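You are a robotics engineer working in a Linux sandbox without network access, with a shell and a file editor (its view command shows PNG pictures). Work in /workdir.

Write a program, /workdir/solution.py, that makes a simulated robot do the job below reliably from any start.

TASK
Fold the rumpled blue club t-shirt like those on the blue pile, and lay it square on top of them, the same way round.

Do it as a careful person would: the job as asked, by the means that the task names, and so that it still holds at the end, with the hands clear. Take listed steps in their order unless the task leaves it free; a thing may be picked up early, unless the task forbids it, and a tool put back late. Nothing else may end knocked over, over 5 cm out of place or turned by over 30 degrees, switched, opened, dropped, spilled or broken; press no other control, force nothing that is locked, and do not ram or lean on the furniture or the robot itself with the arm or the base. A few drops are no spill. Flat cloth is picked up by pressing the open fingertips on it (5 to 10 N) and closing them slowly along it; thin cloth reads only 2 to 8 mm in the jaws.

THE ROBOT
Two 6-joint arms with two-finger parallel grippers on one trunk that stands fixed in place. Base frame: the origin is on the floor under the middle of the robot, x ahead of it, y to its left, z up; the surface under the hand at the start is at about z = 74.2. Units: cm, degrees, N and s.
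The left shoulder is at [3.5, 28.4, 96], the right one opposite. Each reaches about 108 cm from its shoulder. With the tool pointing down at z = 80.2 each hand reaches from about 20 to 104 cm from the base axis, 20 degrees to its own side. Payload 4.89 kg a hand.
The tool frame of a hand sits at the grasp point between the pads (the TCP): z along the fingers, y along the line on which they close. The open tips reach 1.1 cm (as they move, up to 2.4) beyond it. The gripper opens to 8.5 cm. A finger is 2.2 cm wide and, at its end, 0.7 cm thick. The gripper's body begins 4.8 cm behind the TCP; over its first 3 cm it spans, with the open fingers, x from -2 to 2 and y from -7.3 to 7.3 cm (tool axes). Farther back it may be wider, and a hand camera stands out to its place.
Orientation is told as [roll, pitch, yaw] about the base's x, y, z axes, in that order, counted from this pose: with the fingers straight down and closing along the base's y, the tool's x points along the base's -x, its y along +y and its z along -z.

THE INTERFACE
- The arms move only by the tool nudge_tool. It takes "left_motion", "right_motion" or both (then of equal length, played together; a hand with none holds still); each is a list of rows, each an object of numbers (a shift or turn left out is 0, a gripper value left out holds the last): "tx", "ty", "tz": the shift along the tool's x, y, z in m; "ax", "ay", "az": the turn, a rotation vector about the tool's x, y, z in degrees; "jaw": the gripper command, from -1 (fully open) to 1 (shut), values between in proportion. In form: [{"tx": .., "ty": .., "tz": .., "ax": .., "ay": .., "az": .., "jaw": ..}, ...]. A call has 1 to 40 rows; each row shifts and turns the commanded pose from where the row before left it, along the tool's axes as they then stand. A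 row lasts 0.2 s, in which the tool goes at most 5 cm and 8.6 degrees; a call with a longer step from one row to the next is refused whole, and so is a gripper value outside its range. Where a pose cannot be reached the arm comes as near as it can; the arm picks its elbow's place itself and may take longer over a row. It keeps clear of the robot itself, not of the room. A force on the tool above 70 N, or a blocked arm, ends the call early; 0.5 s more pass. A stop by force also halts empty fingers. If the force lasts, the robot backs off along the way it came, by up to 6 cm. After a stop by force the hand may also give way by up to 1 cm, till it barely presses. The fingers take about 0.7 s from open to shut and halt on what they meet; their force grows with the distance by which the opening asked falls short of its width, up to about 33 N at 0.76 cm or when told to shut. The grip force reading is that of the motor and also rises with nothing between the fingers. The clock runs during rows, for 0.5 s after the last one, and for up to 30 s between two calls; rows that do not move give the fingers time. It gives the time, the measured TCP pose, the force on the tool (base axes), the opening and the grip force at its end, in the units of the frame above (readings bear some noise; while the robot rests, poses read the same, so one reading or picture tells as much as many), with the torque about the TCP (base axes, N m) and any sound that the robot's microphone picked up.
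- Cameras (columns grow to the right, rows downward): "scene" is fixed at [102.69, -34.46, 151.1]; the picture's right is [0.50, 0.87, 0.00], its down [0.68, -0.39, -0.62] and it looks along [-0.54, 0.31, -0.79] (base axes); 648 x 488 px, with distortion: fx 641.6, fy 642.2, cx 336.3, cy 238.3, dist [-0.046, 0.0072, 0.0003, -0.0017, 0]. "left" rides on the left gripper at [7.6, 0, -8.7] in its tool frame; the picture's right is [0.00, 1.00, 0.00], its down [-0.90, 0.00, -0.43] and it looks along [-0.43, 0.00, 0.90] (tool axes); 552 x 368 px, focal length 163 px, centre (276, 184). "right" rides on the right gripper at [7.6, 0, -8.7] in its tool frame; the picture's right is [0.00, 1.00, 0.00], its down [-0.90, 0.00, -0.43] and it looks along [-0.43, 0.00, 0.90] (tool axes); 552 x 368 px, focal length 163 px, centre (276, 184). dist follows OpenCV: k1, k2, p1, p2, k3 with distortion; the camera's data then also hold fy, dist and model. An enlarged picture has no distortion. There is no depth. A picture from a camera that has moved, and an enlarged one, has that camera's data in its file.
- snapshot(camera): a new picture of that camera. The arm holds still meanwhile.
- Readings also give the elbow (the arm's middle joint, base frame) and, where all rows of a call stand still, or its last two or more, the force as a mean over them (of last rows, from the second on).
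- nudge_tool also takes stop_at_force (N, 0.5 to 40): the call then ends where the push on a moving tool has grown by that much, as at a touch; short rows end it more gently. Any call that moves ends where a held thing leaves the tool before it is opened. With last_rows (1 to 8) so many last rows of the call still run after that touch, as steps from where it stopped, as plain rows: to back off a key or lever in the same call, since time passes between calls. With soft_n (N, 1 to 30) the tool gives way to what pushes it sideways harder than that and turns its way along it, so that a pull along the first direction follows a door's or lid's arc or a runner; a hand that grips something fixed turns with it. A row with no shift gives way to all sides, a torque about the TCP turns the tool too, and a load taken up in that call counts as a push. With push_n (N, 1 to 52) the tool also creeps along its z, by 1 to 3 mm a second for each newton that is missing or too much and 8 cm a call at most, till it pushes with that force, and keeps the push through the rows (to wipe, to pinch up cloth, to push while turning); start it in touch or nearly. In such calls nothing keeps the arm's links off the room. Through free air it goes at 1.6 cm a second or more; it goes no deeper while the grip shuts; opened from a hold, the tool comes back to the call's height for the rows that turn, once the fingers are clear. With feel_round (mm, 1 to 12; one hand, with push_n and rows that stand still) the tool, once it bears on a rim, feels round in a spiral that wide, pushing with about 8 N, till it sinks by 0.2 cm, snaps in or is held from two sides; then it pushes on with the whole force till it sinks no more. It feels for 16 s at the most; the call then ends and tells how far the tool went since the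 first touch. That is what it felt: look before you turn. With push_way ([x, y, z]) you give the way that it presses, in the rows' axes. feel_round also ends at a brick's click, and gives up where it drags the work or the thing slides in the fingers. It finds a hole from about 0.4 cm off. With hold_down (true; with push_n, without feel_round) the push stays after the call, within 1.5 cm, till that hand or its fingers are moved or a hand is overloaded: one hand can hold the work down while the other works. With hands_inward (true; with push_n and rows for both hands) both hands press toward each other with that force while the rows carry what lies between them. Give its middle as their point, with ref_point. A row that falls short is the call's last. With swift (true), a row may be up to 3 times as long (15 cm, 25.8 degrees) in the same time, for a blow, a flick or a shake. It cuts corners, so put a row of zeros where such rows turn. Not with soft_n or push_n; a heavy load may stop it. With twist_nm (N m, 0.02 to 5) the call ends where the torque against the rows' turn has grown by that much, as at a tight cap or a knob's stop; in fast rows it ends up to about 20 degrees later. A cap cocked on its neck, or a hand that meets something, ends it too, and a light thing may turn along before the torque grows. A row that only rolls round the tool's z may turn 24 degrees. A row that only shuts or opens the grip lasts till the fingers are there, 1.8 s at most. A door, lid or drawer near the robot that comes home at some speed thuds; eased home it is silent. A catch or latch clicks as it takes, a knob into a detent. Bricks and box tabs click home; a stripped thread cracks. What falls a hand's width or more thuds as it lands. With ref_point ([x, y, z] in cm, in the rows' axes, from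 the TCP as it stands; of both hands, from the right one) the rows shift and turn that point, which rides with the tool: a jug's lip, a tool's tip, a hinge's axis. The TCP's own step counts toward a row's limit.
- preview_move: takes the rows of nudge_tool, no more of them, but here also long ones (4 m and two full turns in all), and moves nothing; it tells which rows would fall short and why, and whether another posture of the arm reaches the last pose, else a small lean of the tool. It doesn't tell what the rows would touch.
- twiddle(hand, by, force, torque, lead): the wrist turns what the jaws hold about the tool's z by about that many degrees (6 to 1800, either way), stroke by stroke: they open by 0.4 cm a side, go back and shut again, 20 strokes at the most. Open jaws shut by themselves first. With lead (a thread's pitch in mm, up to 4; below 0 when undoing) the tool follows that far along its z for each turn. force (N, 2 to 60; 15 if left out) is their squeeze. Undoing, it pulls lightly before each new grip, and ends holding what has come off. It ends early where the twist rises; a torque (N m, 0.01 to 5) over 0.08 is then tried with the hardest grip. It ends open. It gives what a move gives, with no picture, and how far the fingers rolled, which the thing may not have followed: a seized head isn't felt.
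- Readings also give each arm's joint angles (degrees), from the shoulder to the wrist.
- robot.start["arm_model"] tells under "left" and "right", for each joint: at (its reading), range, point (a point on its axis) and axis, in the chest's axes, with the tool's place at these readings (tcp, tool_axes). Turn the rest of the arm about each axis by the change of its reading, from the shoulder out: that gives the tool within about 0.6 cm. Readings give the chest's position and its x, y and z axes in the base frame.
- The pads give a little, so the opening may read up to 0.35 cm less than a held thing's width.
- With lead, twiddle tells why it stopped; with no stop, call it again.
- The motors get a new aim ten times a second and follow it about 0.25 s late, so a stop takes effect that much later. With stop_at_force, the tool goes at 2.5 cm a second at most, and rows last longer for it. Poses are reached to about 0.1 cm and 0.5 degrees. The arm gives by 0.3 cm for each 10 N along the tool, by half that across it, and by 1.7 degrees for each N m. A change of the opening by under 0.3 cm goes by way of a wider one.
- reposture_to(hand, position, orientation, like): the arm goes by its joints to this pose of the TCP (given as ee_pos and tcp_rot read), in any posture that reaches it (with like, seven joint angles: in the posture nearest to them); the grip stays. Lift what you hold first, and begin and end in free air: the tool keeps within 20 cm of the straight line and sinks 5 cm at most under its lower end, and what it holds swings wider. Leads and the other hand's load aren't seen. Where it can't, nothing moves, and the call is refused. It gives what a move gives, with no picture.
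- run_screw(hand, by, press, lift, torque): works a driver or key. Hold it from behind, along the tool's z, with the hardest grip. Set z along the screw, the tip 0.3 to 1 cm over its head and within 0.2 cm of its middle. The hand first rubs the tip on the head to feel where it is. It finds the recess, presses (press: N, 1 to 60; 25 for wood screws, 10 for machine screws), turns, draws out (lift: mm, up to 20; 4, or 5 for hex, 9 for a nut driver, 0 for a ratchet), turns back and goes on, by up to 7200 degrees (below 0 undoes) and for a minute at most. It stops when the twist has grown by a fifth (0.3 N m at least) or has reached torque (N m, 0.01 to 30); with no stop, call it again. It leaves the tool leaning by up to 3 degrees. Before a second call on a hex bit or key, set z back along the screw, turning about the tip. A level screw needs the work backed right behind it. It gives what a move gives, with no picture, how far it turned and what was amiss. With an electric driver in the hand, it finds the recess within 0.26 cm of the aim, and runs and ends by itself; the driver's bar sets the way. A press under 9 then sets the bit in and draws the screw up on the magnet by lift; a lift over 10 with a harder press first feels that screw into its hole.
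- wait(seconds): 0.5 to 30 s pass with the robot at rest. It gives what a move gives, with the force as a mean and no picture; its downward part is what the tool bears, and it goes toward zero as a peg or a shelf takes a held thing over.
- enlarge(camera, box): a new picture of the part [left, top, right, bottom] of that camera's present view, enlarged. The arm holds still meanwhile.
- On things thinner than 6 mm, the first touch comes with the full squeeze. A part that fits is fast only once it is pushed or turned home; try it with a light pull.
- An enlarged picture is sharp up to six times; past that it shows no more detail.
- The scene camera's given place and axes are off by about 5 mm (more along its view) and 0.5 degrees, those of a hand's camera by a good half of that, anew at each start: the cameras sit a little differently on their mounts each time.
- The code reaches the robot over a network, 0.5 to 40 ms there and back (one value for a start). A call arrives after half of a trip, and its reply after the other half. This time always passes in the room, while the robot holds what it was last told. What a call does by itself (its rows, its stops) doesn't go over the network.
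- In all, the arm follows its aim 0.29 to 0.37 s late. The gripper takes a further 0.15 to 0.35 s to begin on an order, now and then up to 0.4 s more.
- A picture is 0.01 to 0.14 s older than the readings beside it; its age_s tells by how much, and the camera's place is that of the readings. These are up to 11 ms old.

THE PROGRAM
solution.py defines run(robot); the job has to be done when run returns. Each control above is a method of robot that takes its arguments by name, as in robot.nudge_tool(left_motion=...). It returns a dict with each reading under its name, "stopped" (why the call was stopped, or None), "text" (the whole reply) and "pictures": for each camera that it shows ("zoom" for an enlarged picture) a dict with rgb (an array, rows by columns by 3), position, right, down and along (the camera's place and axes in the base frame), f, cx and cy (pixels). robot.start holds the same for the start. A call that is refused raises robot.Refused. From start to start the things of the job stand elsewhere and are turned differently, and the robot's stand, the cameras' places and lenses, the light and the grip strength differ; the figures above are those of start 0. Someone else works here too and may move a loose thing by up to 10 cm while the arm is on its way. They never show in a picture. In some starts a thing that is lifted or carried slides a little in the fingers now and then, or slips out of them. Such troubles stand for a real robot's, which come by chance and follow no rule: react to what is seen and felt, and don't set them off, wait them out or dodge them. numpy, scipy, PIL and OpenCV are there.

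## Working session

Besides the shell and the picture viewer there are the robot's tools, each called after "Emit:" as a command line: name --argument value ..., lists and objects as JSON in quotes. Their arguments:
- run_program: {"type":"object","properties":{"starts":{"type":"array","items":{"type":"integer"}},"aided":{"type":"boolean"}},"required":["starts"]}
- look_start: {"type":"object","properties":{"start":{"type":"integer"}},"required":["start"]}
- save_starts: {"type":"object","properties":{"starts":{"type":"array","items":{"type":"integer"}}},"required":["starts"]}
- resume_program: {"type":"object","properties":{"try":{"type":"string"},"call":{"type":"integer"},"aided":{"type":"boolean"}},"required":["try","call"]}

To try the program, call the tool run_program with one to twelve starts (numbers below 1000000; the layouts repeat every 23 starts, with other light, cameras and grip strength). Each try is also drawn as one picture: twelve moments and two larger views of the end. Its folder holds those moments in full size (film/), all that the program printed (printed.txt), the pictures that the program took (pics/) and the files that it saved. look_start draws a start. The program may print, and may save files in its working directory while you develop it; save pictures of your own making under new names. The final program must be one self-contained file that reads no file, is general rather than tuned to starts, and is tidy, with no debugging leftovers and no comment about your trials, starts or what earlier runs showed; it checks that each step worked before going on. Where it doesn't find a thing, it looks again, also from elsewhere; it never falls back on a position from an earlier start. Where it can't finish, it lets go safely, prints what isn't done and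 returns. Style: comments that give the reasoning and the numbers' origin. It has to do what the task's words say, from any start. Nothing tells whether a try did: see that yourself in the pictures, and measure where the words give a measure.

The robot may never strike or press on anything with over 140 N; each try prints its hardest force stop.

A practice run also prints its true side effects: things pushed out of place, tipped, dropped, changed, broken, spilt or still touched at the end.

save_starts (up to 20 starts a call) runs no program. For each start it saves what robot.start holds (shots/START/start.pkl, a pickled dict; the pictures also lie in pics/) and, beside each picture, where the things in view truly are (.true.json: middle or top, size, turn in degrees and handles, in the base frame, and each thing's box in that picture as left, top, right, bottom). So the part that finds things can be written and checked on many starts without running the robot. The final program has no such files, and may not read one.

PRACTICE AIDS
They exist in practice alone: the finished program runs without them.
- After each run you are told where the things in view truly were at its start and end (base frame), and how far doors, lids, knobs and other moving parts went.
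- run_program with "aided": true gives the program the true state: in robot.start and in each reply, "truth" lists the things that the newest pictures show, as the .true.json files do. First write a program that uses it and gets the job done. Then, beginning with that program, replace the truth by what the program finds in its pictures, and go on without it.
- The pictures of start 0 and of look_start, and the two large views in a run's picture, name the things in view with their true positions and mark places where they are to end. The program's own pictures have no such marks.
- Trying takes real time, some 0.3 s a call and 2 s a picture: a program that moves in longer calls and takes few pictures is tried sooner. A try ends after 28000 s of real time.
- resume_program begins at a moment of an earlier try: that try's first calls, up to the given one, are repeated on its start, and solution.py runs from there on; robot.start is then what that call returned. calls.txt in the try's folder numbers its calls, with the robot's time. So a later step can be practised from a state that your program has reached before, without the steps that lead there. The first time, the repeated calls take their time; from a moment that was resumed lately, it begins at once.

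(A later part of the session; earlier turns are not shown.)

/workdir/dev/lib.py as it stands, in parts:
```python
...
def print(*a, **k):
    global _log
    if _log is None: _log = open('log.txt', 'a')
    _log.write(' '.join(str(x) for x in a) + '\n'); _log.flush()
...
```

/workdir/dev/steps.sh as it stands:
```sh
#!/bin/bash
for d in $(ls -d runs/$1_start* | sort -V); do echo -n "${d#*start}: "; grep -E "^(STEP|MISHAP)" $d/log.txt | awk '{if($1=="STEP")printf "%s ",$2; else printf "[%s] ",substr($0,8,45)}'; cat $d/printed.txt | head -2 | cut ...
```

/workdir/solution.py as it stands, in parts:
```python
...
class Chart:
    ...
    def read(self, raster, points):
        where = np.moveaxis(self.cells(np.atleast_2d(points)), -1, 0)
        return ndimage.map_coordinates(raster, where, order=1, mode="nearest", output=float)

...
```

```bash
cd /workdir; for n in $(seq 0 22); do echo -n "$n: "; grep -A6 "STEP stack" runs/fake_start$n/log.txt | tail -2 | sed -E 's/err [0-9.]+ F \[[^]]*\] w[0-9.]+ g[0-9.]+//g; s/\[ *[0-9.]+ real +[0-9]+\]//' | tr '\n' ' ' | tr -s ' '; echo; done
```

```text
0:  n=29 | l [27.2, 13.1, 105.2, -105.0, -20.4, -34.4] | r [27.4, 7.3, 105.2, -90.0, 3.0, 29.9] n=14 | l [3.2, 13.1, 80.0, -105.0, -17.2, -36.1] | r [3.4, 7.2, 79.8, -90.0, 3.0, 29.9] 
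1:  n=18 | l [27.7, 12.8, 105.2, -90.1, -0.1, -25.0] | r [27.7, 7.4, 105.2, 89.9, 0.1, 25.0] n=14 | l [3.7, 12.9, 79.7, -90.1, -0.1, -25.0] | r [3.7, 7.4, 79.7, 89.9, 0.1, 25.0] 
2:  n=24 | l [27.5, 14.0, 105.2, -29.6, 14.3, -26.4] | r [27.0, 6.8, 105.2, 90.4, -0.1, 20.0] n=14 | l [3.5, 13.8, 79.8, -29.6, 14.3, -26.4] | r [3.0, 6.6, 79.7, 90.4, -0.1, 20.0] 
3:  n=19 | l [27.5, 13.0, 105.2, -90.1, -0.0, -25.0] | r [27.5, 7.5, 105.2, 89.9, 7.3, 29.1] n=14 | l [3.5, 13.0, 79.7, -90.1, -0.0, -25.0] | r [3.5, 7.5, 79.8, 89.9, 7.3, 29.1] 
4:  n=27 | l [28.0, 15.0, 105.2, -134.7, 13.1, -15.1] | r [27.1, 5.8, 105.2, 135.3, -15.6, 12.5] n=14 | l [4.0, 14.9, 79.7, -134.7, 9.1, -17.8] | r [3.1, 5.7, 79.7, 135.3, -15.6, 12.5] 
5:  n=26 | l [27.6, 13.4, 105.2, -74.8, 12.1, -27.5] | r [27.4, 7.8, 105.2, 90.2, 12.0, 27.5] n=14 | l [3.6, 13.3, 79.8, -74.8, 0.9, -30.0] | r [3.4, 7.7, 79.8, 90.2, 12.0, 27.5] 
6:  n=25 | l [27.8, 14.1, 105.2, -44.5, 12.3, -27.3] | r [27.4, 7.0, 105.2, 90.5, -8.2, 18.3] n=14 | l [3.8, 13.9, 79.8, -44.5, 12.3, -27.3] | r [3.4, 6.7, 79.7, 90.5, -4.8, 19.4] 
7:  n=35 | l [27.6, 13.0, 105.2, -90.1, -14.6, -26.2] | r [27.6, 7.1, 105.2, -90.1, -1.2, 40.0] n=14 | l [3.6, 13.0, 79.8, -90.1, -11.6, -27.7] | r [3.6, 7.1, 80.0, -90.1, -1.2, 40.0] 
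8:  n=19 | l [27.5, 12.9, 105.2, -90.1, -0.0, -25.0] | r [27.5, 7.3, 105.2, 89.9, 7.3, 29.1] n=14 | l [3.5, 13.0, 79.7, -90.1, -0.0, -25.0] | r [3.5, 7.4, 79.8, 89.9, 7.3, 29.1] 
9:  n=28 | l [27.7, 13.0, 105.2, -60.7, 4.6, -29.6] | r [27.3, 7.6, 105.2, 89.3, 16.4, 25.1] n=14 | l [3.7, 13.3, 79.8, -60.7, 3.6, -29.8] | r [3.3, 7.9, 79.8, 89.3, 16.4, 25.1] 
10:  n=23 | l [27.5, 13.1, 105.2, -90.0, -0.0, -25.0] | r [27.6, 7.0, 105.2, 75.0, 0.7, 20.0] n=14 | l [3.5, 13.1, 79.7, -90.0, -0.0, -25.0] | r [3.6, 7.0, 79.7, 75.0, 0.4, 20.0] 
11:  n=23 | l [27.5, 13.3, 105.2, -90.0, -0.0, -25.0] | r [27.7, 7.3, 105.2, 75.0, 0.7, 20.0] n=14 | l [3.5, 13.3, 79.7, -90.0, -0.0, -25.0] | r [3.7, 7.3, 79.7, 75.0, 0.4, 20.0] 
12:  n=18 | l [27.6, 12.9, 105.2, -90.0, 0.0, -30.0] | r [27.6, 7.5, 105.2, 90.0, -0.0, 25.0] n=14 | l [3.6, 12.9, 79.8, -90.0, 0.0, -30.0] | r [3.6, 7.5, 79.7, 90.0, -0.0, 25.0] 
13:  n=23 | l [27.3, 13.7, 105.2, -89.9, 0.0, -20.0] | r [27.3, 6.6, 105.2, 90.1, -0.0, 15.0] n=14 | l [3.3, 13.7, 79.7, -89.9, 0.0, -20.0] | r [3.4, 6.6, 79.7, 90.1, -0.0, 15.0] 
14:  n=24 | l [27.6, 13.5, 105.2, -90.1, 10.6, -28.1] | r [27.6, 7.7, 105.2, 89.9, 15.1, 25.9] n=14 | l [3.6, 13.6, 79.8, -90.1, 4.2, -29.7] | r [3.6, 7.7, 79.8, 89.9, 15.1, 25.9] 
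15:  n=2 | l [18.4, -13.8, 76.9, -41.0, 30.2, -26.2] | r [23.8, -18.5, 76.3, 139.0, 3.8, -3.3] n=21 | l [27.3, 13.7, 105.2, -89.8, -7.7, -29.0] | r [27.4, 6.5, 105.2, 90.2, 15.0, 13.2] 
16:  n=34 | l [27.6, 13.1, 105.2, -90.1, -14.6, -26.2] | r [27.6, 7.4, 105.2, -90.1, -1.1, 40.0] n=14 | l [3.6, 13.2, 79.8, -90.1, -11.6, -27.7] | r [3.6, 7.5, 80.0, -90.1, -1.1, 40.0] 
17:  n=28 | l [27.5, 13.3, 105.2, -89.8, 11.6, -27.7] | r [27.5, 7.9, 105.2, 90.2, 16.3, 25.2] n=14 | l [3.5, 13.2, 79.8, -89.8, 3.4, -29.8] | r [3.5, 7.8, 79.8, 90.2, 16.3, 25.2] 
18:  n=34 | l [27.6, 13.2, 105.2, -90.1, -15.7, -25.6] | r [27.6, 7.3, 105.2, -90.1, 3.6, 39.8] n=14 | l [3.6, 13.2, 80.0, -90.1, -19.1, -35.2] | r [3.6, 7.4, 79.8, -90.1, 1.7, 30.0] 
19:  n=28 | l [27.6, 13.0, 105.2, -90.0, 11.0, -27.9] | r [27.6, 7.3, 105.2, 90.0, 13.5, 26.8] n=14 | l [3.6, 13.0, 79.8, -90.0, 4.7, -29.6] | r [3.6, 7.3, 79.8, 90.0, 13.0, 27.1] 
20:  n=19 | l [27.6, 12.9, 105.2, -90.1, -0.0, -25.0] | r [27.6, 7.4, 105.2, 89.9, 7.3, 29.1] n=14 | l [3.6, 12.9, 79.7, -90.1, -0.0, -25.0] | r [3.6, 7.5, 79.8, 89.9, 7.3, 29.1] 
21:  n=26 | l [27.4, 13.4, 105.2, -74.7, 12.1, -27.4] | r [27.2, 7.7, 105.2, 90.3, 16.5, 25.1] n=14 | l [3.4, 13.3, 79.8, -74.7, 1.0, -30.0] | r [3.2, 7.6, 79.8, 90.3, 16.5, 25.1] 
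22:  n=27 | l [27.8, 14.5, 105.2, 30.3, 13.0, -15.2] | r [26.8, 6.3, 105.2, 135.3, -7.2, 18.7] n=14 | l [3.8, 14.3, 79.7, 30.3, 9.1, -17.8] | r [2.8, 6.2, 79.7, 135.3, -3.9, 19.6] 
```

```bash
cd /workdir; rm -rf dev/src_023; cp -r src dev/src_023; python3 -c "import ast;ast.parse(open('solution.py').read())"
```

```text
(no output)
```

Emit:
run_program --starts '[255,257,259,275,278,280,282,298,262,268,270,260]'

```text
start 255: the program ran to its end; ended at 558 s after 185 calls; force stops 0; side effects: none; picture: runs/023_start255/film.png
truly, at the start (base frame, cm): blue club t-shirt middle [82.6, -22.2, 76.2]; folded blue t-shirt middle [55.0, -26.2, 77.1], turned -89.0 degrees; folded blue t-shirt middle [56.0, -25.8, 75.0], turned -91.0 degrees
truly, at the end (base frame, cm): blue club t-shirt middle [54.5, -25.3, 79.6]

start 257: the program ran to its end; ended at 972 s after 326 calls; force stops 0; side effects: none; picture: runs/023_start257/film.png
truly, at the start (base frame, cm): blue club t-shirt middle [77.9, -35.0, 76.2]; folded blue t-shirt middle [50.0, -31.2, 77.1], turned -89.0 degrees; folded blue t-shirt middle [51.0, -30.8, 75.0], turned -91.0 degrees
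truly, at the end (base frame, cm): blue club t-shirt middle [49.0, -27.2, 79.7]; folded blue t-shirt middle [49.6, -27.8, 77.1], turned -88.0 degrees

start 259: the program ran to its end; ended at 396 s after 137 calls; force stops 0; side effects: none; picture: runs/023_start259/film.png
truly, at the start (base frame, cm): blue club t-shirt middle [81.2, -30.8, 76.2]; folded blue t-shirt middle [50.0, -26.2, 77.1], turned -89.0 degrees; folded blue t-shirt middle [51.0, -25.8, 75.0], turned -91.0 degrees
truly, at the end (base frame, cm): blue club t-shirt middle [49.0, -26.1, 79.7]; brown mailer right front ear middle [23.2, 74.4, 74.1], turned to -0.0 degrees (shut 90.0, open 0.0)
truly, parts that move: brown mailer right front ear turns from 90 (shut) to 0 (open) degrees: -0 at the start, -0 to -0 on the way, -0 at the end

start 275: the program ran to its end; ended at 1506 s after 522 calls; force stops 0; side effects: none; picture: runs/023_start275/film.png
truly, at the start (base frame, cm): blue club t-shirt middle [78.6, -36.7, 76.2]; folded blue t-shirt middle [50.0, -31.2, 77.1], turned -89.0 degrees; folded blue t-shirt middle [51.0, -30.8, 75.0], turned -91.0 degrees
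truly, at the end (base frame, cm): blue club t-shirt middle [49.4, -28.8, 79.5]

start 278: the program ran to its end; ended at 1259 s after 419 calls; force stops 0; side effects: none; picture: runs/023_start278/film.png
truly, at the start (base frame, cm): blue club t-shirt middle [82.6, -22.2, 76.2]; folded blue t-shirt middle [55.0, -26.2, 77.1], turned -89.0 degrees; folded blue t-shirt middle [56.0, -25.8, 75.0], turned -91.0 degrees
truly, at the end (base frame, cm): blue club t-shirt middle [54.3, -24.7, 79.4]

start 280: the program ran to its end; ended at 1154 s after 388 calls; force stops 0; side effects: none; picture: runs/023_start280/film.png
truly, at the start (base frame, cm): blue club t-shirt middle [77.9, -35.0, 76.2]; folded blue t-shirt middle [50.0, -31.2, 77.1], turned -89.0 degrees; folded blue t-shirt middle [51.0, -30.8, 75.0], turned -91.0 degrees
truly, at the end (base frame, cm): blue club t-shirt middle [49.1, -31.3, 79.5]; folded blue t-shirt middle [50.4, -30.5, 77.1], turned -94.0 degrees

start 282: the program ran to its end; ended at 258 s after 90 calls; force stops 0; side effects: none; picture: runs/023_start282/film.png
truly, at the start (base frame, cm): blue club t-shirt middle [81.2, -30.8, 76.2]; folded blue t-shirt middle [50.0, -26.2, 77.1], turned -89.0 degrees; folded blue t-shirt middle [51.0, -25.8, 75.0], turned -91.0 degrees
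truly, at the end (base frame, cm): blue club t-shirt middle [49.3, -25.5, 79.5]

start 298: the program ran to its end; ended at 1918 s after 664 calls; force stops 0; side effects: tee pile was pushed out of place; tee pile was pushed out of place; picture: runs/023_start298/film.png
truly, at the start (base frame, cm): blue club t-shirt middle [78.6, -36.7, 76.2]; folded blue t-shirt middle [50.0, -31.2, 77.1], turned -89.0 degrees; folded blue t-shirt middle [51.0, -30.8, 75.0], turned -91.0 degrees
truly, at the end (base frame, cm): blue club t-shirt middle [55.7, -26.1, 79.5]; brown mailer right front ear middle [23.2, 69.4, 74.1], turned to -0.0 degrees (shut 90.0, open 0.0); brown mailer right inner wall middle [30.2, 77.2, 74.1], turned to -0.0 degrees (shut 90.0, open 0.0); brown mailer right wall top middle [27.2, 77.2, 74.1], turned to -0.0 degrees (shut 90.0, open 0.0); brown mailer right outer wall middle [24.1, 77.2, 74.1], turned to -0.0 degrees (shut 90.0, open 0.0)
truly, parts that move: brown mailer right front ear turns from 90 (shut) to 0 (open) degrees: -0 at the start, -0 to -0 on the way, -0 at the end; brown mailer right inner wall turns from 90 (shut) to 0 (open) degrees: -0 at the start, -0 to -0 on the way, -0 at the end; brown mailer right wall top turns from 90 (shut) to 0 (open) degrees: -0 at the start, -0 to -0 on the way, -0 at the end; brown mailer right outer wall turns from 90 (shut) to 0 (open) degrees: -0 at the start, -0 to -0 on the way, -0 at the end
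The shirt is not folded and stacked: the shirt does not lie square on the pile

start 262: the program ran to its end; ended at 1042 s after 347 calls; force stops 0; side effects: none; picture: runs/023_start262/film.png
truly, at the start (base frame, cm): blue club t-shirt middle [83.9, 27.3, 76.2]; folded blue t-shirt middle [61.0, 9.7, 77.1], turned -44.0 degrees; folded blue t-shirt middle [61.4, 10.7, 75.0], turned -46.0 degrees
truly, at the end (base frame, cm): blue club t-shirt middle [60.2, 10.2, 79.4]

start 268: the program ran to its end; ended at 680 s after 228 calls; force stops 0; side effects: none; picture: runs/023_start268/film.png
truly, at the start (base frame, cm): blue club t-shirt middle [87.1, 27.1, 76.2]; folded blue t-shirt middle [61.0, 9.7, 77.1], turned -44.0 degrees; folded blue t-shirt middle [61.4, 10.7, 75.0], turned -46.0 degrees
truly, at the end (base frame, cm): blue club t-shirt middle [59.9, 9.7, 79.5]

start 270: the program ran to its end; ended at 381 s after 126 calls; force stops 0; side effects: none; picture: runs/023_start270/film.png
truly, at the start (base frame, cm): blue club t-shirt middle [84.1, 31.4, 76.2]; folded blue t-shirt middle [61.0, 9.7, 77.1], turned -44.0 degrees; folded blue t-shirt middle [61.4, 10.7, 75.0], turned -46.0 degrees
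truly, at the end (base frame, cm): blue club t-shirt middle [60.5, 8.9, 79.6]

start 260: the program ran to its end; ended at 338 s after 120 calls; force stops 0; side effects: none; picture: runs/023_start260/film.png
truly, at the start (base frame, cm): blue club t-shirt middle [67.7, -8.4, 76.3]; folded blue t-shirt middle [40.0, -1.3, 77.1], turned -89.0 degrees; folded blue t-shirt middle [41.0, -0.9, 75.0], turned -91.0 degrees
truly, at the end (base frame, cm): blue club t-shirt middle [39.3, -1.1, 79.6]
```

```bash
cd /workdir; bash dev/steps.sh 023; python3 dev/flat.py 023 | cut -c1-14,30-200
```

```text
255: corner ends flank flank crease tuck draw stack unstack corner ends flank crease tuck draw stack 
257: corner ends flank flank flank corner ends corner ends flank crease tuck crease tuck draw stack [fell short] corner ends flank crease flank crease flank crease tuck draw stack 
259: corner ends corner ends corner ends flank crease tuck draw stack 
260: corner ends flank flank crease flank crease tuck stack 
262: corner ends flank flank crease tuck stack unstack corner ends corner ends flank crease flank flank flank corner ends flank corner ends flank corner ends flank crease tuck stack 
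268: corner ends flank corner ends flank flank flank crease corner ends flank corner ends flank crease tuck stack 
270: corner ends flank corner ends flank crease tuck draw stack 
275: corner ends flank corner ends flank crease tuck draw [fell short] draw [fell short] draw [fell short] draw [fell short] draw [stopped in row 3 (left hand): the held thing ] draw [stopped in row 3 (left hand): the held thing ] draw [stopped in row 3 (left hand): the held thing ] draw [stopped in row 3 (left hand): the held thing ] crease crease tuck crease tuck crease tuck crease flank flank flank corner ends flank flank crease crease crease crease flank crease flank crease tuck draw stack 
278: corner ends flank flank flank corner ends corner ends corner ends flank corner ends flank crease tuck draw stack unstack corner ends corner flank crease tuck draw stack unstack corner ends flank flank crease tuck draw stack 
280: corner ends corner ends corner ends flank corner flank flank corner ends flank corner ends flank crease corner ends corner ends flank flank corner ends corner ends flank crease tuck draw stack 
282: corner ends flank crease tuck draw stack 
298: corner ends flank corner ends flank crease flank crease tuck draw stack [fell short] corner ends corner ends corner ends corner ends [nothing in the left hand] ends [nothing in the left hand] corner ends [nothing in the left hand] corner ends [nothing in the left hand] ends [nothing in the left hand] corner corner ends flank crease crease corner ends flank flank flank [nothing in the left hand] flank [nothing in the left hand] corner ends flank [stopped in row 6 (left hand): the held thing ] flank [nothing in the right hand] corner [nothing in the right hand] corner [nothing in the right hand] corner ends corner ends corner ends flank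 crease tuck draw stack The shirt is not folded and stacked: the shirt does not lie square on the pile 
023 255 20 pri6 11.1] top width 8.5 headline 8.5 seam 1.2 max 0.25 turn 1.3 shift 0.9 print 1.3 covered 0.7 overhang 16.6 area 445.7
023 255 34 pri  11.3] top width 9.3 headline 9.3 seam 0.0 max 0.11 turn 1.4 shift 0.5 print 1.0 covered -0.1 overhang 0.0 area 404.4
023 257 58 pri  11.4] top width 9.6 headline 9.6 seam 0.0 max 0.39 turn 0.2 shift 0.6 print 1.0 covered -0.4 overhang 0.1 area 393.9
023 259 26 pri9 11.2] top width 9.0 headline 9.0 seam 0.9 max 0.31 turn 0.5 shift 0.2 print 1.5 covered 0.2 overhang 0.0 area 404.1
023 260 23 pri1 10.5] top width 9.0 headline 9.0 seam 0.1 max 0.17 turn 0.5 shift 0.2 print 0.5 covered 0.2 overhang 0.0 area 380.0
023 262 20 pri1  9.3] top width 6.8 headline 6.8 seam 4.9 max 0.52 turn 5.2 shift 0.5 print 0.3 covered 2.4 overhang 0.9 area 412.0
023 262 63 pri9 10.7] top width 8.6 headline 8.6 seam 1.6 max 0.35 turn 2.1 shift 0.7 print 1.8 covered 0.6 overhang 0.0 area 414.3
023 268 42 pri1 11.1] top width 9.5 headline 9.5 seam 0.0 max 0.25 turn 1.2 shift 0.5 print 1.1 covered -0.3 overhang 0.0 area 408.9
023 270 25 pri8 10.7] top width 8.3 headline 8.3 seam 1.4 max 0.28 turn 0.9 shift 0.5 print 0.6 covered 0.9 overhang 0.0 area 391.9
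023 275 105 pr.4 11.5] top width 9.3 headline 9.3 seam 7.1 max 0.6 turn 1.2 shift 0.5 print 2.0 covered -0.1 overhang 11.9 area 446.6
023 278 42 pri3 10.5] top width 7.7 headline 7.7 seam 14.8 max 0.98 turn 0.9 shift 0.5 print 1.2 covered 1.5 overhang 0.0 area 407.2
023 278 58 pri2 10.1] top width 6.2 headline 6.2 seam 3.5 max 1.09 turn 1.4 shift 0.3 print 2.1 covered 3.0 overhang 0.1 area 397.2
023 278 74 pri9 11.3] top width 9.2 headline 9.2 seam 0.1 max 0.17 turn 2.7 shift 0.1 print 0.9 covered 0.0 overhang 0.0 area 424.6
023 280 68 pri7 11.2] top width 9.3 headline 9.3 seam 1.2 max 0.41 turn 2.4 shift 0.3 print 0.7 covered -0.1 overhang 2.0 area 422.5
023 282 18 pri  11.2] top width 9.2 headline 9.2 seam 0.8 max 0.26 turn 0.7 shift 0.5 print 1.5 covered 0.0 overhang 0.0 area 430.6
023 298 136 pr.7 10.5] top width 4.3 headline 4.3 seam 4.3 max 0.75 turn 7.4 shift 1.2 print 0.8 covered 4.9 overhang 6.3 area 422.8
```

View /workdir/dev/m.png

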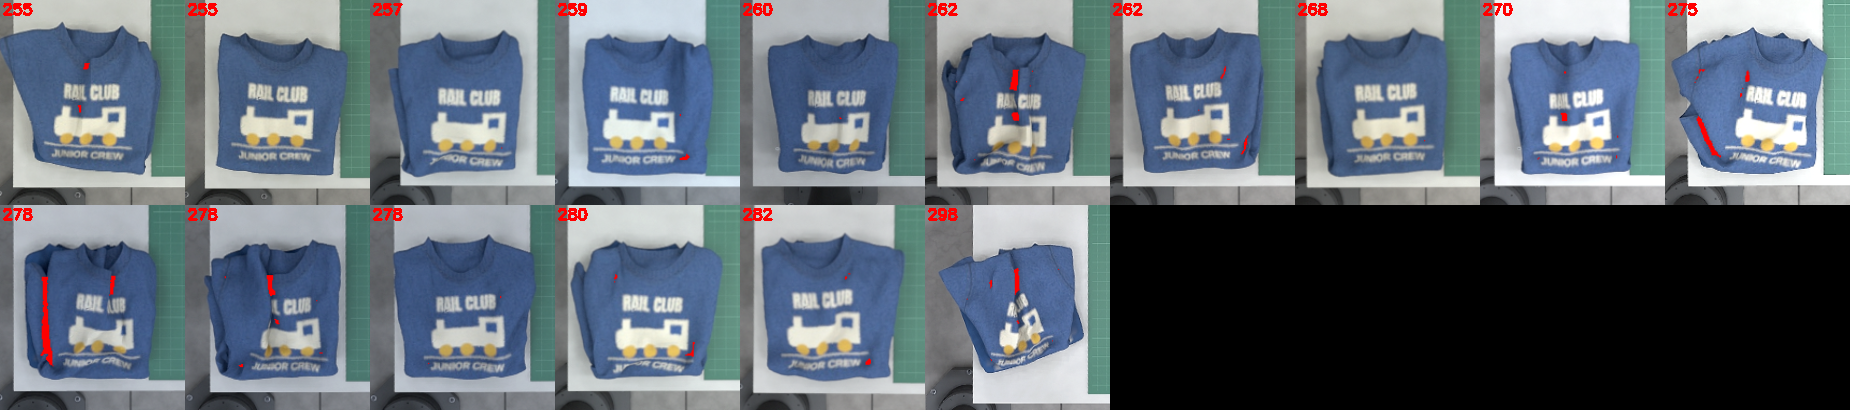

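```bash
cd /workdir; for s in 257 275 298; do echo "=== $s"; n=$(grep -n -m1 "MISHAP" runs/023_start$s/log.txt | cut -d: -f1); sed -n "$((n-22)),$((n+10))p" runs/023_start$s/log.txt | grep -v "^view" | cut -c1-250; done
```

```text
=== 257
pile [12.9, 11.3] -1.5 0.5
  halving [167.4] (np.int64(20), -1) [16.4]
  option draw [[20.7, -4.9], [8.3, -4.7]] 20 6.6
STEP draw left [20.8, -5.6, 74.8, 104.0, 8.5, -34.0] right [8.8, -4.7, 74.5, -1.0, 15.0, -0.3]
   [ 525.3 real  3106] n=24    | l [21.1, -5.5, 84.9, 104.0, 8.5, -34.0] err 0.3 F [0.5, 0.1, -0.5] w4.99 g0.2 | r [8.8, -5.1, 84.4, -0.5, 14.6, -0.1] err 0.3 F [0.3, -0.8, -0.1] w5.05 g0.0
   [ 526.9 real  3112] n=4    | l [20.7, -5.8, 75.5, 103.9, 8.6, -34.1] err 0.2 F [0.6, 0.2, 0.1] w4.99 g0.1 | r [8.9, -4.7, 75.2, -1.1, 15.3, -0.2] err 0.2 F [-0.9, -0.0, 0.9] w5.05 g0.1
   [ 535.1 real  3229] n=7 {'push_n': 8.0}   | l [20.8, -6.4, 75.1, 104.1, 8.0, -34.1] err 0.9 F [-5.5, -0.2, 9.1] w0.78 g6.9 | r [9.1, -4.8, 74.8, -1.2, 15.2, -0.8] err 0.5 F [3.7, -3.4, 9.4] w0.71 g24.9
   [ 536.1 real  3247] n=2    | l [20.9, -5.5, 76.1, 104.1, 8.5, -33.8] err 0.7 F [-2.8, -0.3, -0.4] w0.76 g5.4 | r [8.8, -4.7, 76.2, -0.8, 14.7, -0.0] err 0.3 F [3.9, -1.7, -0.3] w0.62 g22.9
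   [ 539.1 real  3303] n=12    | l [20.8, 14.9, 79.1, 104.4, -3.7, -9.3] err 0.6 F [-3.5, -0.3, 1.1] w0.76 g5.5 | r [8.8, 15.7, 79.6, -0.8, 14.7, 0.2] err 0.1 F [2.7, 0.0, 0.6] w0.62 g22.6
   [ 541.7 real  3325] n=4    | l [20.8, 16.4, 87.4, 104.3, -3.4, -8.9] err 0.4 F [-0.1, -0.3, -0.3] w3.56 g0.0 | r [9.0, 17.1, 87.6, -0.8, 14.7, 0.2] err 0.2 F [-0.5, -0.1, -0.2] w3.52 g0.0
   [ 546.5 real  3328] n=20    | l [1.2, 97.7, 107.6, 0.0, -0.2, -0.4] err 0.6 F [0.5, 0.9, -0.3] w3.56 g0.1 | r [20.9, -2.4, 92.8, -0.1, -4.2, 0.2] err 0.3 F [0.2, 1.0, -0.3] w3.52 g0.0
STATE 35 A406 P0 U0.31 x1.2 p0.7 b-0 [7.6 8.1] [9.  9.4] neat
  option stack [[10.1, 0.6], [17.5, -0.7]] 24.8
  option stack [[9.6, 0.7], [17.9, -0.8]] 23.3
  option stack [[9.1, 0.8], [18.4, -0.9]] 22.4
  option stack [[8.5, 0.9], [19.0, -1.0]] 22.8
STEP stack left [10.7, 0.5, 78.5, -10.1, 14.8, -2.6] right [16.9, -0.3, 74.7, 139.9, -19.1, 16.1]
   [ 553.0 real  3332] n=24    | l [10.3, 0.6, 88.2, -10.4, 14.8, -2.4] err 0.5 F [-0.1, 0.1, -0.4] w4.98 g0.0 | r [17.0, -0.3, 84.6, 140.1, -19.0, 15.8] err 0.1 F [-0.4, -0.4, -0.6] w5.04 g0.0
   [ 555.2 real  3356] n=4    | l [10.8, 0.4, 79.0, -9.7, 14.8, -2.7] err 0.2 F [0.4, 0.1, 0.2] w4.98 g0.1 | r [16.9, -0.3, 75.6, 139.7, -19.2, 16.5] err 0.3 F [0.4, -0.8, 3.7] w5.1 g0.1
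   [ 561.6 real  3455] n=7 {'push_n': 8.0}   | l [11.8, 0.3, 75.0, -10.3, 14.9, -2.4] err 4.3 F [-2.5, 2.0, 6.7] w0.23 g31.6 | r [16.6, 0.1, 74.9, 140.0, -19.1, 16.5] err 0.6 F [-0.7, 2.0, 9.4] w0.25 g31.3
MISHAP fell short
   [ 564.8 real  3492] n=5    | l [11.8, 0.2, 82.6, -10.2, 29.7, -1.6] err 0.4 F [0.1, -0.6, -0.5] w3.49 g0.0 | r [16.7, 0.1, 82.4, 139.8, -34.5, 19.3] err 0.5 F [-0.8, 0.4, 0.2] w3.5 g0.0
   [ 571.3 real  3496] n=25    | l [0.9, 97.9, 107.8, -0.2, 0.3, 0.1] err 0.3 F [0.3, -0.6, 0.2] w3.49 g0.1 | r [19.5, 11.1, 103.5, 0.1, -4.5, 0.3] err 0.2 F [0.5, 1.1, 0.2] w3.5 g0.0
pile [13.2, 13.2] 5.8 0.5
   [ 573.5 real  3498] n=8    | l [1.0, 97.6, 108.2, 0.3, 0.0, -0.2] err 0.2 F [0.4, 1.0, -0.3] w3.49 g0.2 | r [19.4, -10.8, 97.5, 0.1, -3.8, 0.1] err 0.2 F [0.2, 0.7, 1.5] w3.5 g0.0
STATE 37 A381 P0
STATE 37 A381 P0
STEP corner right [3.4, -17.5, 74.2, -15.0, 0.0, -0.0]
   [ 575.8 real  3499] n=8    | l [0.8, 97.5, 108.0, -0.2, -0.1, -0.2] err 0.1 F [-0.4, 0.2, -0.8] w3.82 g0.1 | r [3.4, -17.4, 84.3, -15.3, -0.0, -0.1] err 0.2 F [0.7, 0.2, -0.3] w3.81 g0.2
=== 275
STEP tuck left [20.8, -2.9, 74.7, 96.1, 2.6, -24.9] right [33.5, -35.2, 74.2, -68.9, 0.0, -0.0]
   [ 289.9 real  1788] n=24    | l [20.3, -3.1, 84.6, 95.9, 2.4, -24.8] err 0.6 F [-0.3, 0.1, -0.5] w5.0 g0.0 | r [33.3, -35.1, 84.1, -69.2, -0.2, -0.1] err 0.2 F [-0.1, -0.0, 0.0] w5.02 g0.1
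   [ 291.3 real  1793] n=4    | l [21.0, -2.8, 75.3, 95.9, 2.5, -25.0] err 0.2 F [-0.3, 0.8, 0.0] w5.0 g0.0 | r [33.4, -35.3, 75.1, -68.6, 0.3, 0.0] err 0.3 F [-0.4, 0.4, 0.5] w5.02 g0.0
   [ 299.3 real  1904] n=7 {'push_n': 8.0}   | l [21.0, -3.5, 74.8, 96.2, 3.1, -25.3] err 0.8 F [-0.9, -1.7, 7.5] w0.67 g4.6 | r [33.6, -35.2, 74.4, -69.4, -0.0, 0.1] err 0.4 F [-2.0, 1.0, 8.2] w0.35 g40.5
   [ 300.9 real  1924] n=2    | l [20.9, -2.8, 76.0, 96.4, 2.5, -24.5] err 0.6 F [0.3, -0.6, -0.7] w0.39 g41.1 | r [33.5, -35.0, 75.8, -68.9, -0.0, 0.1] err 0.4 F [0.6, -0.3, -0.4] w0.35 g41.0
   [ 304.6 real  1969] n=14    | l [21.2, -2.4, 75.6, 96.3, 15.6, -25.7] err 0.2 F [-0.6, -0.8, 1.7] w0.39 g40.1 | r [33.9, -34.8, 75.4, -68.5, -0.2, -0.2] err 0.2 F [0.2, 0.9, 0.2] w0.35 g40.8
   [ 306.4 real  1985] n=4    | l [22.7, -1.9, 83.8, 96.2, 15.9, -25.5] err 0.2 F [-0.3, -0.8, -0.2] w3.46 g0.1 | r [35.4, -34.1, 83.4, -68.5, -0.2, -0.2] err 0.2 F [0.7, -0.6, -0.4] w3.55 g0.0
   [ 312.1 real  1988] n=25    | l [1.2, 97.1, 108.1, -0.0, 0.1, -0.2] err 0.2 F [0.3, -1.1, 0.2] w3.46 g0.0 | r [20.1, 10.0, 103.3, -0.1, -3.8, 0.0] err 0.1 F [0.7, -0.3, 0.1] w3.55 g0.0
pile [13.4, 10.4] -1.3 0.5
   [ 315.2 real  1990] n=8    | l [1.5, 97.2, 108.0, 0.0, 0.0, 0.0] err 0.1 F [0.0, -0.9, 0.4] w3.46 g0.0 | r [31.7, -19.2, 117.8, -0.1, -4.1, 0.1] err 0.1 F [0.4, -0.1, -0.2] w3.55 g0.1
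STATE 21 A769 P100 U0.13 x0.7 p0.8 b0 [8.4 9.6] [11.2  7.4] neat
   [ 317.6 real  1993] n=8    | l [1.5, 97.0, 108.0, 0.0, -0.0, 0.1] err 0.1 F [-0.1, 0.3, 0.0] w3.46 g0.0 | r [19.9, 10.1, 103.4, -0.1, -4.1, -0.1] err 0.3 F [-0.7, -0.7, -0.2] w3.55 g0.0
pile [13.3, 10.7] -1.4 0.3
  halving [206.7] (np.int64(-17), 1) [36.0]
  option draw [[19.2, 0.1], [7.6, -4.3]] -17 2.2
STEP draw left [19.1, -0.5, 78.6, -99.3, -3.2, -19.7] right [7.9, -4.2, 74.3, 20.7, 4.7, 1.8]
   [ 324.0 real  1997] n=24    | l [19.1, -0.2, 88.3, -99.4, 0.2, -29.9] err 0.4 F [0.1, -0.7, -0.6] w5.02 g0.1 | r [8.1, -4.5, 84.2, 20.7, 4.7, 1.7] err 0.4 F [0.2, 0.1, 0.5] w5.05 g0.0
   [ 326.2 real  2010] n=4    | l [19.0, -0.7, 79.0, -99.5, -3.4, -19.8] err 0.3 F [-0.4, -0.7, 0.2] w5.02 g0.1 | r [7.7, -4.2, 74.9, 20.7, 4.7, 1.9] err 0.1 F [-0.9, 0.8, -0.9] w5.05 g0.0
   [ 331.4 real  2062] n=7 {'push_n': 8.0}   | l [18.9, -2.0, 75.2, -99.1, -2.6, -19.7] err 4.3 F [0.1, 3.2, 5.6] w0.13 g40.7 | r [8.1, -4.3, 74.5, 20.5, 4.8, 1.2] err 0.4 F [1.5, 0.8, 9.7] w0.37 g41.0
MISHAP fell short
   [ 334.7 real  2090] n=5    | l [18.8, -2.2, 82.7, -99.2, -0.2, -29.6] err 0.6 F [0.9, -0.9, -0.5] w3.57 g0.1 | r [8.0, -4.2, 82.1, 20.9, 5.7, 8.7] err 0.5 F [0.2, -1.1, -0.8] w3.54 g0.1
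   [ 340.3 real  2093] n=25    | l [1.5, 97.3, 107.7, 0.1, 0.0, -0.6] err 0.4 F [0.9, 0.9, 0.4] w3.57 g0.1 | r [20.2, 10.7, 103.3, 0.0, -4.0, -0.1] err 0.1 F [0.4, 0.2, -0.4] w3.54 g0.1
pile [13.3, 10.3] -1.7 0.5
   [ 342.6 real  2094] n=8    | l [1.4, 97.3, 107.9, 0.1, -0.1, 0.1] err 0.2 F [-0.4, 0.4, 0.1] w3.57 g0.1 | r [27.6, -21.8, 106.8, 0.1, -3.9, 0.1] err 0.2 F [-0.1, 0.3, -0.6] w3.54 g0.0
STATE 24 A769 P101 U0.17 x0.8 p1.7 b0 [8.6 8.9] [10.8  8.6] neat
   [ 345.8 real  2097] n=8    | l [1.4, 97.1, 108.2, 0.1, -0.1, 0.1] err 0.2 F [0.1, -0.4, 0.5] w3.57 g0.1 | r [20.1, 10.8, 103.4, 0.0, -4.4, -0.0] err 0.1 F [-0.0, 0.1, -0.4] w3.54 g0.0
pile [13.4, 10.6] -1.8 0.3
=== 298
pile [12.8, 11.2] -1.1 0.6
  halving [265.4] (np.int64(-20), 1) [35.2]
  option draw [[19.8, -1.1], [8.0, -4.8]] -20 3.4
STEP draw left [20.2, -1.6, 74.6, -57.9, 10.6, -16.9] right [8.5, -4.6, 74.5, 17.1, 14.3, 4.4]
   [ 411.3 real  2510] n=24    | l [19.9, -1.8, 84.6, -58.1, 0.7, -29.5] err 0.3 F [-0.7, 0.1, -0.4] w5.05 g0.2 | r [8.4, -4.5, 84.5, 17.0, 14.2, 4.3] err 0.2 F [-0.6, 0.3, -0.4] w5.0 g0.0
   [ 413.6 real  2520] n=4    | l [20.3, -1.5, 75.1, -57.8, 10.6, -17.3] err 0.2 F [-0.4, -0.4, 0.5] w5.05 g0.1 | r [8.5, -4.7, 75.0, 17.0, 14.5, 4.5] err 0.1 F [-0.1, 0.3, 0.2] w5.0 g0.0
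   [ 421.8 real  2605] n=7 {'push_n': 8.0}   | l [20.3, -2.1, 74.8, -57.6, 10.6, -17.3] err 0.6 F [-1.8, -2.4, 9.6] w0.75 g4.5 | r [8.9, -4.6, 74.6, 17.2, 14.9, 4.1] err 0.6 F [2.5, -1.2, 8.0] w0.62 g4.5
   [ 423.4 real  2621] n=2    | l [20.2, -1.5, 76.0, -58.2, 10.4, -16.5] err 0.6 F [-2.0, -0.0, 0.4] w0.45 g36.8 | r [8.5, -4.6, 76.2, 17.1, 13.8, 4.5] err 0.3 F [2.9, 0.0, 0.0] w0.35 g38.2
   [ 426.3 real  2652] n=11    | l [13.9, 17.6, 79.6, -57.9, -4.3, -9.2] err 0.2 F [-2.6, -0.8, 0.4] w0.45 g36.4 | r [2.1, 14.7, 79.6, 17.0, 9.6, 1.8] err 0.2 F [1.8, 0.7, -0.4] w0.35 g37.7
   [ 428.3 real  2667] n=4    | l [13.4, 19.1, 87.8, -57.9, -4.3, -9.2] err 0.1 F [-0.1, -0.0, -0.2] w3.53 g0.1 | r [1.8, 16.3, 87.7, 17.0, 9.4, 1.6] err 0.2 F [1.0, 0.9, 0.5] w3.45 g0.0
   [ 433.0 real  2670] n=20    | l [1.1, 97.8, 108.4, -0.2, -0.3, 0.0] err 0.6 F [-0.4, -0.8, -0.4] w3.53 g0.0 | r [20.6, -2.7, 103.9, 0.0, -4.1, -0.3] err 0.1 F [0.5, -0.6, 0.2] w3.45 g0.1
STATE 27 A420 P95 U0.20 x0.8 p0.6 b0 [10.1  9.3] [8.  7.8] neat
  option stack [[15.4, 0.6], [7.6, -1.0]] 25.8
  option stack [[15.9, 0.7], [7.2, -1.1]] 25.8
  option stack [[16.4, 0.8], [6.7, -1.2]] 24.9
  option stack [[17.0, 1.0], [6.1, -1.4]] 23.2
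STEP stack left [15.1, 0.1, 78.7, -123.0, -13.6, -21.0] right [8.2, -0.9, 74.5, 12.0, 14.7, 3.1]
   [ 439.7 real  2673] n=24    | l [15.2, 0.5, 87.9, -122.8, -15.4, -25.6] err 0.8 F [0.2, -0.3, -0.6] w5.06 g0.0 | r [8.1, -0.8, 84.5, 12.2, 19.9, -0.1] err 0.1 F [-0.4, -0.2, -0.7] w4.97 g0.0
   [ 442.0 real  2689] n=4    | l [15.1, 0.1, 79.5, -123.3, -13.6, -21.1] err 0.2 F [-0.3, 0.5, -0.6] w5.06 g0.0 | r [8.2, -1.1, 75.2, 12.2, 14.9, 3.2] err 0.2 F [0.0, -0.7, 0.9] w4.98 g0.1
   [ 450.3 real  2775] n=7 {'push_n': 8.0}   | l [14.0, -1.8, 74.9, -122.7, -13.4, -20.9] err 4.9 F [-0.0, 2.8, 7.9] w0.0 g30.2 | r [8.4, -0.9, 74.8, 11.9, 14.7, 3.0] err 0.4 F [1.1, 0.0, 7.9] w0.74 g8.2
MISHAP fell short
   [ 454.2 real  2817] n=8    | l [14.0, -1.7, 82.4, -122.7, -21.1, -33.8] err 0.5 F [0.3, -0.3, 0.6] w3.48 g0.0 | r [8.4, -1.0, 82.6, 11.8, 20.8, 34.3] err 0.3 F [0.1, -0.6, 0.6] w3.51 g0.1
   [ 460.0 real  2821] n=25    | l [0.7, 97.7, 108.2, 0.0, -0.1, -0.0] err 0.2 F [0.5, -0.2, -0.7] w3.48 g0.1 | r [19.5, 11.5, 103.3, -0.1, -4.2, 0.1] err 0.3 F [0.1, 1.1, -0.5] w3.51 g0.0
pile [12.4, 3.2] 90.3 0.8
   [ 461.5 real  2823] n=4    | l [0.8, 97.9, 108.0, -0.0, -0.1, 0.1] err 0.2 F [-0.0, 0.4, 0.0] w3.48 g0.1 | r [19.4, 3.0, 103.4, 0.0, -4.0, -0.0] err 0.2 F [-0.4, -0.6, 0.1] w3.51 g0.1
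pile [12.6, -2.7] 95.6 0.7
   [ 463.0 real  2824] n=4    | l [0.7, 97.9, 108.0, -0.0, -0.1, 0.1] err 0.1 F [0.6, 1.2, -0.2] w3.48 g0.0 | r [19.4, -2.6, 103.4, -0.1, -4.0, 0.0] err 0.1 F [1.3, 0.6, 0.8] w3.51 g0.1
pile [12.8, -7.1] -83.7 0.7
```

```bash
cd /workdir; cat > dev/draws.py <<'E'
import sys,glob,re,numpy as np
num=lambda x:[float(v) for v in re.findall(r'-?\d+\.?\d*',x.replace('int64',''))]
for run in sys.argv[1:]:
  for d in sorted(glob.glob(f'runs/{run}_start*'),key=lambda d:int(d.split('start')[1])):
    L=open(d+'/log.txt').read().split('\n'); s=int(d.split('start')[1]); h=None; P=None
    for i,l in enumerate(L):
        if l.startswith('  halving'): h=num(l)
        if l.startswith('pile'): P=num(l)
        if l.startswith('STEP stack'):
            G=np.array([num(x) for x in re.findall(r'\[.*?\]',l)])
            af=next((m for m in L[i:] if m.startswith(('SQUARE','MISHAP'))),'')
            line=np.degrees(np.arctan2(*(G[0,:2]-G[1,:2])[::-1])); ask=(G[:,3]-line+90)%180-90
            w=next((m for m in L[i:] if 'push_n' in m),''); w=re.findall(r' w(0\.\d+)',w)
            print(run,s,f'L{s%23}','plan',h and h[1:],'pile',P[:2],'at',G[:,:2].round().tolist(),'span',np.linalg.norm(G[0,:2]-G[1,:2]).round(1),'askew',ask.round(),'lean',np.hypot(G[:,4],G[:,5]).round(),af[7:].replace('overhang','oh').replace('covered','cov').split(' area')[0].split('print')[-1])
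E
python3 dev/draws.py 021 022 023 | sort -k3,3V -s
```

```text
021 207 L0 plan [5.9] pile [13.2, 9.8] at [[22.0, -26.0], [30.0, -29.0]] span 7.7 askew [-16. -16.] lean [40.  0.]  1.3 off 0.7 oh 4.7
021 208 L1 plan [2.1] pile [13.2, 10.2] at [[24.0, -21.0], [18.0, -25.0]] span 7.3 askew [0. 0.] lean [20. 15.]  0.2 off 0.5 oh 0.4
021 209 L2 plan [-20.0, 1.0, 13.0] pile [13.1, 10.6] at [[14.0, -2.0], [7.0, -2.0]] span 6.5 askew [ 63. -12.] lean [20. 25.]  1.1 off 0.4 oh 2.1
022 232 L2 plan [-20.0, 1.0, 27.2] pile [13.2, 11.4] at [[12.0, -1.0], [5.0, -2.0]] span 6.9 askew [48.  3.] lean [20. 15.]  0.3 off 0.7 oh 5.1
022 232 L2 plan [20.0, -1.0, 13.6] pile [13.5, 11.8] at [[8.0, -1.0], [15.0, -1.0]] span 6.9 askew [-0. -0.] lean [25. 35.]  0.5 off 0.5 oh 0.0
023 255 L2 plan [20.0, -1.0, 14.3] pile [13.5, 10.5] at [[10.0, -2.0], [17.0, -3.0]] span 7.5 askew [-16. -16.] lean [35.  0.]  1.3 cov 0.7 oh 16.6
023 255 L2 plan [20.0, -1.0, 14.1] pile [13.9, 11.5] at [[7.0, -3.0], [14.0, -4.0]] span 6.5 askew [-0. -0.] lean [25. 35.]  1.0 cov -0.1 oh 0.0
023 278 L2 plan [-20.0, 1.0, 35.1] pile [13.2, 10.5] at [[13.0, -1.0], [6.0, -1.0]] span 7.2 askew [49.  4.] lean [20. 15.]  1.2 cov 1.5 oh 0.0
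023 278 L2 plan [-20.0, 1.0, 34.1] pile [13.3, 12.6] at [[12.0, -2.0], [4.0, -2.0]] span 7.5 askew [48.  3.] lean [20. 15.]  2.1 cov 3.0 oh 0.1
023 278 L2 plan [20.0, -1.0, 16.7] pile [13.3, 12.5] at [[5.0, -2.0], [12.0, -2.0]] span 6.6 askew [0. 0.] lean [25. 35.]  0.9 cov 0.0 oh 0.0
021 210 L3 plan [4.4] pile [13.4, 10.2] at [[21.0, -15.0], [22.0, -22.0]] span 6.7 askew [-0. -0.] lean [20. 15.]  0.6 off 0.5 oh 0.0
021 211 L4 plan [11.0, -1.0, 19.5] pile [13.1, 10.9] at [[8.0, -8.0], [15.0, -9.0]] span 6.6 askew [-17.  -2.] lean [35. 30.]  0.4 off 0.6 oh 0.0
023 257 L4 plan [20.0, -1.0, 16.4] pile [12.9, 11.3] at [[11.0, 0.0], [17.0, -0.0]] span 6.3 askew [ -3. -33.] lean [15. 25.] fell short
023 257 L4 plan [-20.0, 1.0, 36.1] pile [12.9, 13.7] at [[14.0, -0.0], [4.0, -0.0]] span 10.1 askew [63.  3.] lean [15.  5.]  1.0 cov -0.4 oh 0.1
023 280 L4 plan [-20.0, 1.0, 41.7] pile [13.1, 10.5] at [[13.0, -1.0], [4.0, -2.0]] span 9.2 askew [63.  3.] lean [20.  5.]  0.7 cov -0.1 oh 2.0
021 212 L5 plan [4.4] pile [13.0, 9.6] at [[18.0, -22.0], [11.0, -23.0]] span 6.9 askew [33.  3.] lean [20. 15.]  2.0 off 0.5 oh 3.8
021 213 L6 plan [-20.0, 1.0, 13.1] pile [13.5, 10.6] at [[20.0, -3.0], [12.0, -5.0]] span 7.6 askew [48.  3.] lean [20. 15.]  0.9 off 0.4 oh 1.9
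023 259 L6 plan [20.0, -1.0, 13.3] pile [13.2, 10.7] at [[9.0, -2.0], [15.0, -3.0]] span 6.8 askew [0. 0.] lean [25. 35.]  1.5 cov 0.2 oh 0.0
023 282 L6 plan [20.0, -1.0, 13.3] pile [13.4, 10.8] at [[10.0, -2.0], [18.0, -3.0]] span 7.0 askew [-0. -0.] lean [25. 35.]  1.5 cov 0.0 oh 0.0
021 214 L7 plan [3.1] pile [13.1, 10.3] at [[20.0, -26.0], [14.0, -29.0]] span 7.2 askew [0. 0.] lean [25.  5.]  0.6 off 0.7 oh 0.0
023 260 L7 plan [2.3] pile [13.2, 10.4] at [[29.0, -21.0], [22.0, -23.0]] span 6.4 askew [0. 0.] lean [10. 25.]  0.5 cov 0.2 oh 0.0
021 215 L8 plan [11.1] pile [13.2, 9.8] at [[20.0, -4.0], [23.0, -11.0]] span 7.2 askew [-0. -0.] lean [20. 15.]  1.4 off 0.5 oh 0.0
021 216 L9 plan [5.2] pile [13.8, 10.3] at [[19.0, -23.0], [13.0, -23.0]] span 6.0 askew [50.  5.] lean [30. 20.]  0.3 off 0.7 oh 3.3
023 262 L9 plan [7.9] pile [13.8, 10.8] at [[18.0, -22.0], [11.0, -23.0]] span 7.7 askew [33.  3.] lean [30.  5.]  0.3 cov 2.4 oh 0.9
023 262 L9 plan [11.1] pile [13.8, 10.9] at [[14.0, -25.0], [21.0, -28.0]] span 7.7 askew [-16. -31.] lean [40.  5.]  1.8 cov 0.6 oh 0.0
021 217 L10 plan [3.0] pile [13.4, 10.3] at [[24.0, -22.0], [18.0, -24.0]] span 6.8 askew [0. 0.] lean [15. 20.]  0.9 off 0.6 oh 0.3
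021 218 L11 plan [2.1] pile [13.8, 10.1] at [[20.0, -30.0], [16.0, -35.0]] span 6.5 askew [-0. -0.] lean [20. 15.]  1.6 off 0.5 oh 0.0
022 219 L12 plan [4.6] pile [13.3, 10.4] at [[12.0, -23.0], [5.0, -24.0]] span 7.0 askew [16.  1.] lean [25. 10.]  1.1 off 0.4 oh 2.8
022 220 L13 plan [1.5] pile [13.5, 10.9] at [[20.0, -28.0], [19.0, -35.0]] span 6.7 askew [0. 0.] lean [15. 20.]  1.0 off 0.4 oh 0.0
022 221 L14 plan [3.7] pile [13.2, 10.3] at [[14.0, -19.0], [20.0, -24.0]] span 7.5 askew [ -1. -16.] lean [20. 15.]  1.3 off 0.3 oh 0.0
022 222 L15 plan [3.2] pile [12.5, 10.0] at [[16.0, -16.0], [20.0, -22.0]] span 7.7 askew [0. 0.] lean [35.  0.]  1.5 off 0.5 oh 4.7
022 222 L15 plan [-11.0, 1.0, 8.7] pile [12.5, 10.0] at [[17.0, -11.0], [10.0, -11.0]] span 6.7 askew [-0. -0.] lean [15. 20.]  2.2 off 0.5 oh 0.0
023 268 L15 plan [7.9] pile [13.3, 10.4] at [[18.0, -22.0], [12.0, -22.0]] span 6.7 askew [33.  3.] lean [30. 10.]  1.1 cov -0.3 oh 0.0
022 223 L16 plan [5.7] pile [13.2, 10.4] at [[18.0, -30.0], [24.0, -29.0]] span 6.0 askew [-0. -0.] lean [25. 35.]  1.2 off 0.5 oh 0.4
022 224 L17 plan [16.8] pile [15.2, 10.6] at [[15.0, -22.0], [22.0, -26.0]] span 8.3 askew [-15. -30.] lean [40.  5.]  2.4 off 0.5 oh 3.9
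023 270 L17 plan [-11.0, 1.0, 8.9] pile [12.9, 10.2] at [[18.0, -10.0], [11.0, -10.0]] span 6.9 askew [0. 0.] lean [15. 20.]  0.6 cov 0.9 oh 0.0
022 225 L18 plan [2.2] pile [13.2, 10.3] at [[26.0, -21.0], [20.0, -23.0]] span 6.6 askew [-0. -0.] lean [15. 20.]  1.5 off 0.4 oh 0.0
022 226 L19 plan [1.5] pile [12.9, 10.4] at [[21.0, -19.0], [21.0, -26.0]] span 7.3 askew [1. 1.] lean [15. 15.]  0.5 off 0.6 oh 0.0
022 227 L20 plan [3.8] pile [12.1, 10.2] at [[14.0, -19.0], [19.0, -24.0]] span 6.5 askew [ -1. -16.] lean [15. 20.]  0.4 off 0.5 oh 0.6
022 228 L21 plan [4.1] pile [11.5, 12.3] at [[15.0, -17.0], [21.0, -22.0]] span 7.6 askew [ -1. -16.] lean [25. 10.]  0.3 off 0.4 oh 0.3
022 229 L22 plan [14.0, -1.0, 14.7] pile [13.2, 10.2] at [[5.0, -4.0], [12.0, -4.0]] span 7.1 askew [-0. -0.] lean [25. 30.]  2.4 off 0.7 oh 7.5
022 229 L22 plan [17.0, -1.0, 14.7] pile [13.5, 12.7] at [[7.0, -2.0], [14.0, -2.0]] span 6.4 askew [0. 0.] lean [25. 35.]  1.4 off 0.8 oh 1.5
023 275 L22 plan [-20.0, 1.0, 33.9] pile [13.3, 11.7] at [[14.0, -0.0], [7.0, -2.0]] span 7.0 askew [51. 36.] lean [20. 15.]  2.0 cov -0.1 oh 11.9
023 298 L22 plan [-20.0, 1.0, 35.2] pile [12.8, 11.2] at [[15.0, 0.0], [8.0, -1.0]] span 7.0 askew [49.  4.] lean [25. 15.] fell short
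023 298 L22 plan [20.0, -1.0, 14.6] pile [17.4, 15.6] at [[10.0, 1.0], [16.0, -0.0]] span 6.1 askew [0. 0.] lean [25. 35.]  0.8 cov 4.9 oh 6.3
```

```bash
cd /workdir; python3 - <<'E'
import glob,cv2,numpy as np
t=[]
for d in sorted(glob.glob('runs/023_start*')):
    for f in sorted(glob.glob(d+'/hang*.png'),key=lambda f:int(f.split('hang')[1][:-4])):
        im=cv2.imread(f); h,w=im.shape[:2]; im=im[:, w//8:-w//8]; im=cv2.resize(np.uint8(np.clip(290*(im/255.)**.75,0,255)),(310,310)); cv2.putText(im,d[-3:]+'/'+f.split('hang')[1][:-4],(3,16),0,.55,(0,0,255),2); t.append(im)
while len(t)%6: t.append(t[0]*0)
cv2.imwrite('dev/m.png',np.vstack([np.hstack(t[i:i+6]) for i in range(0,len(t),6)]))
E
```

```text
(no output)
```

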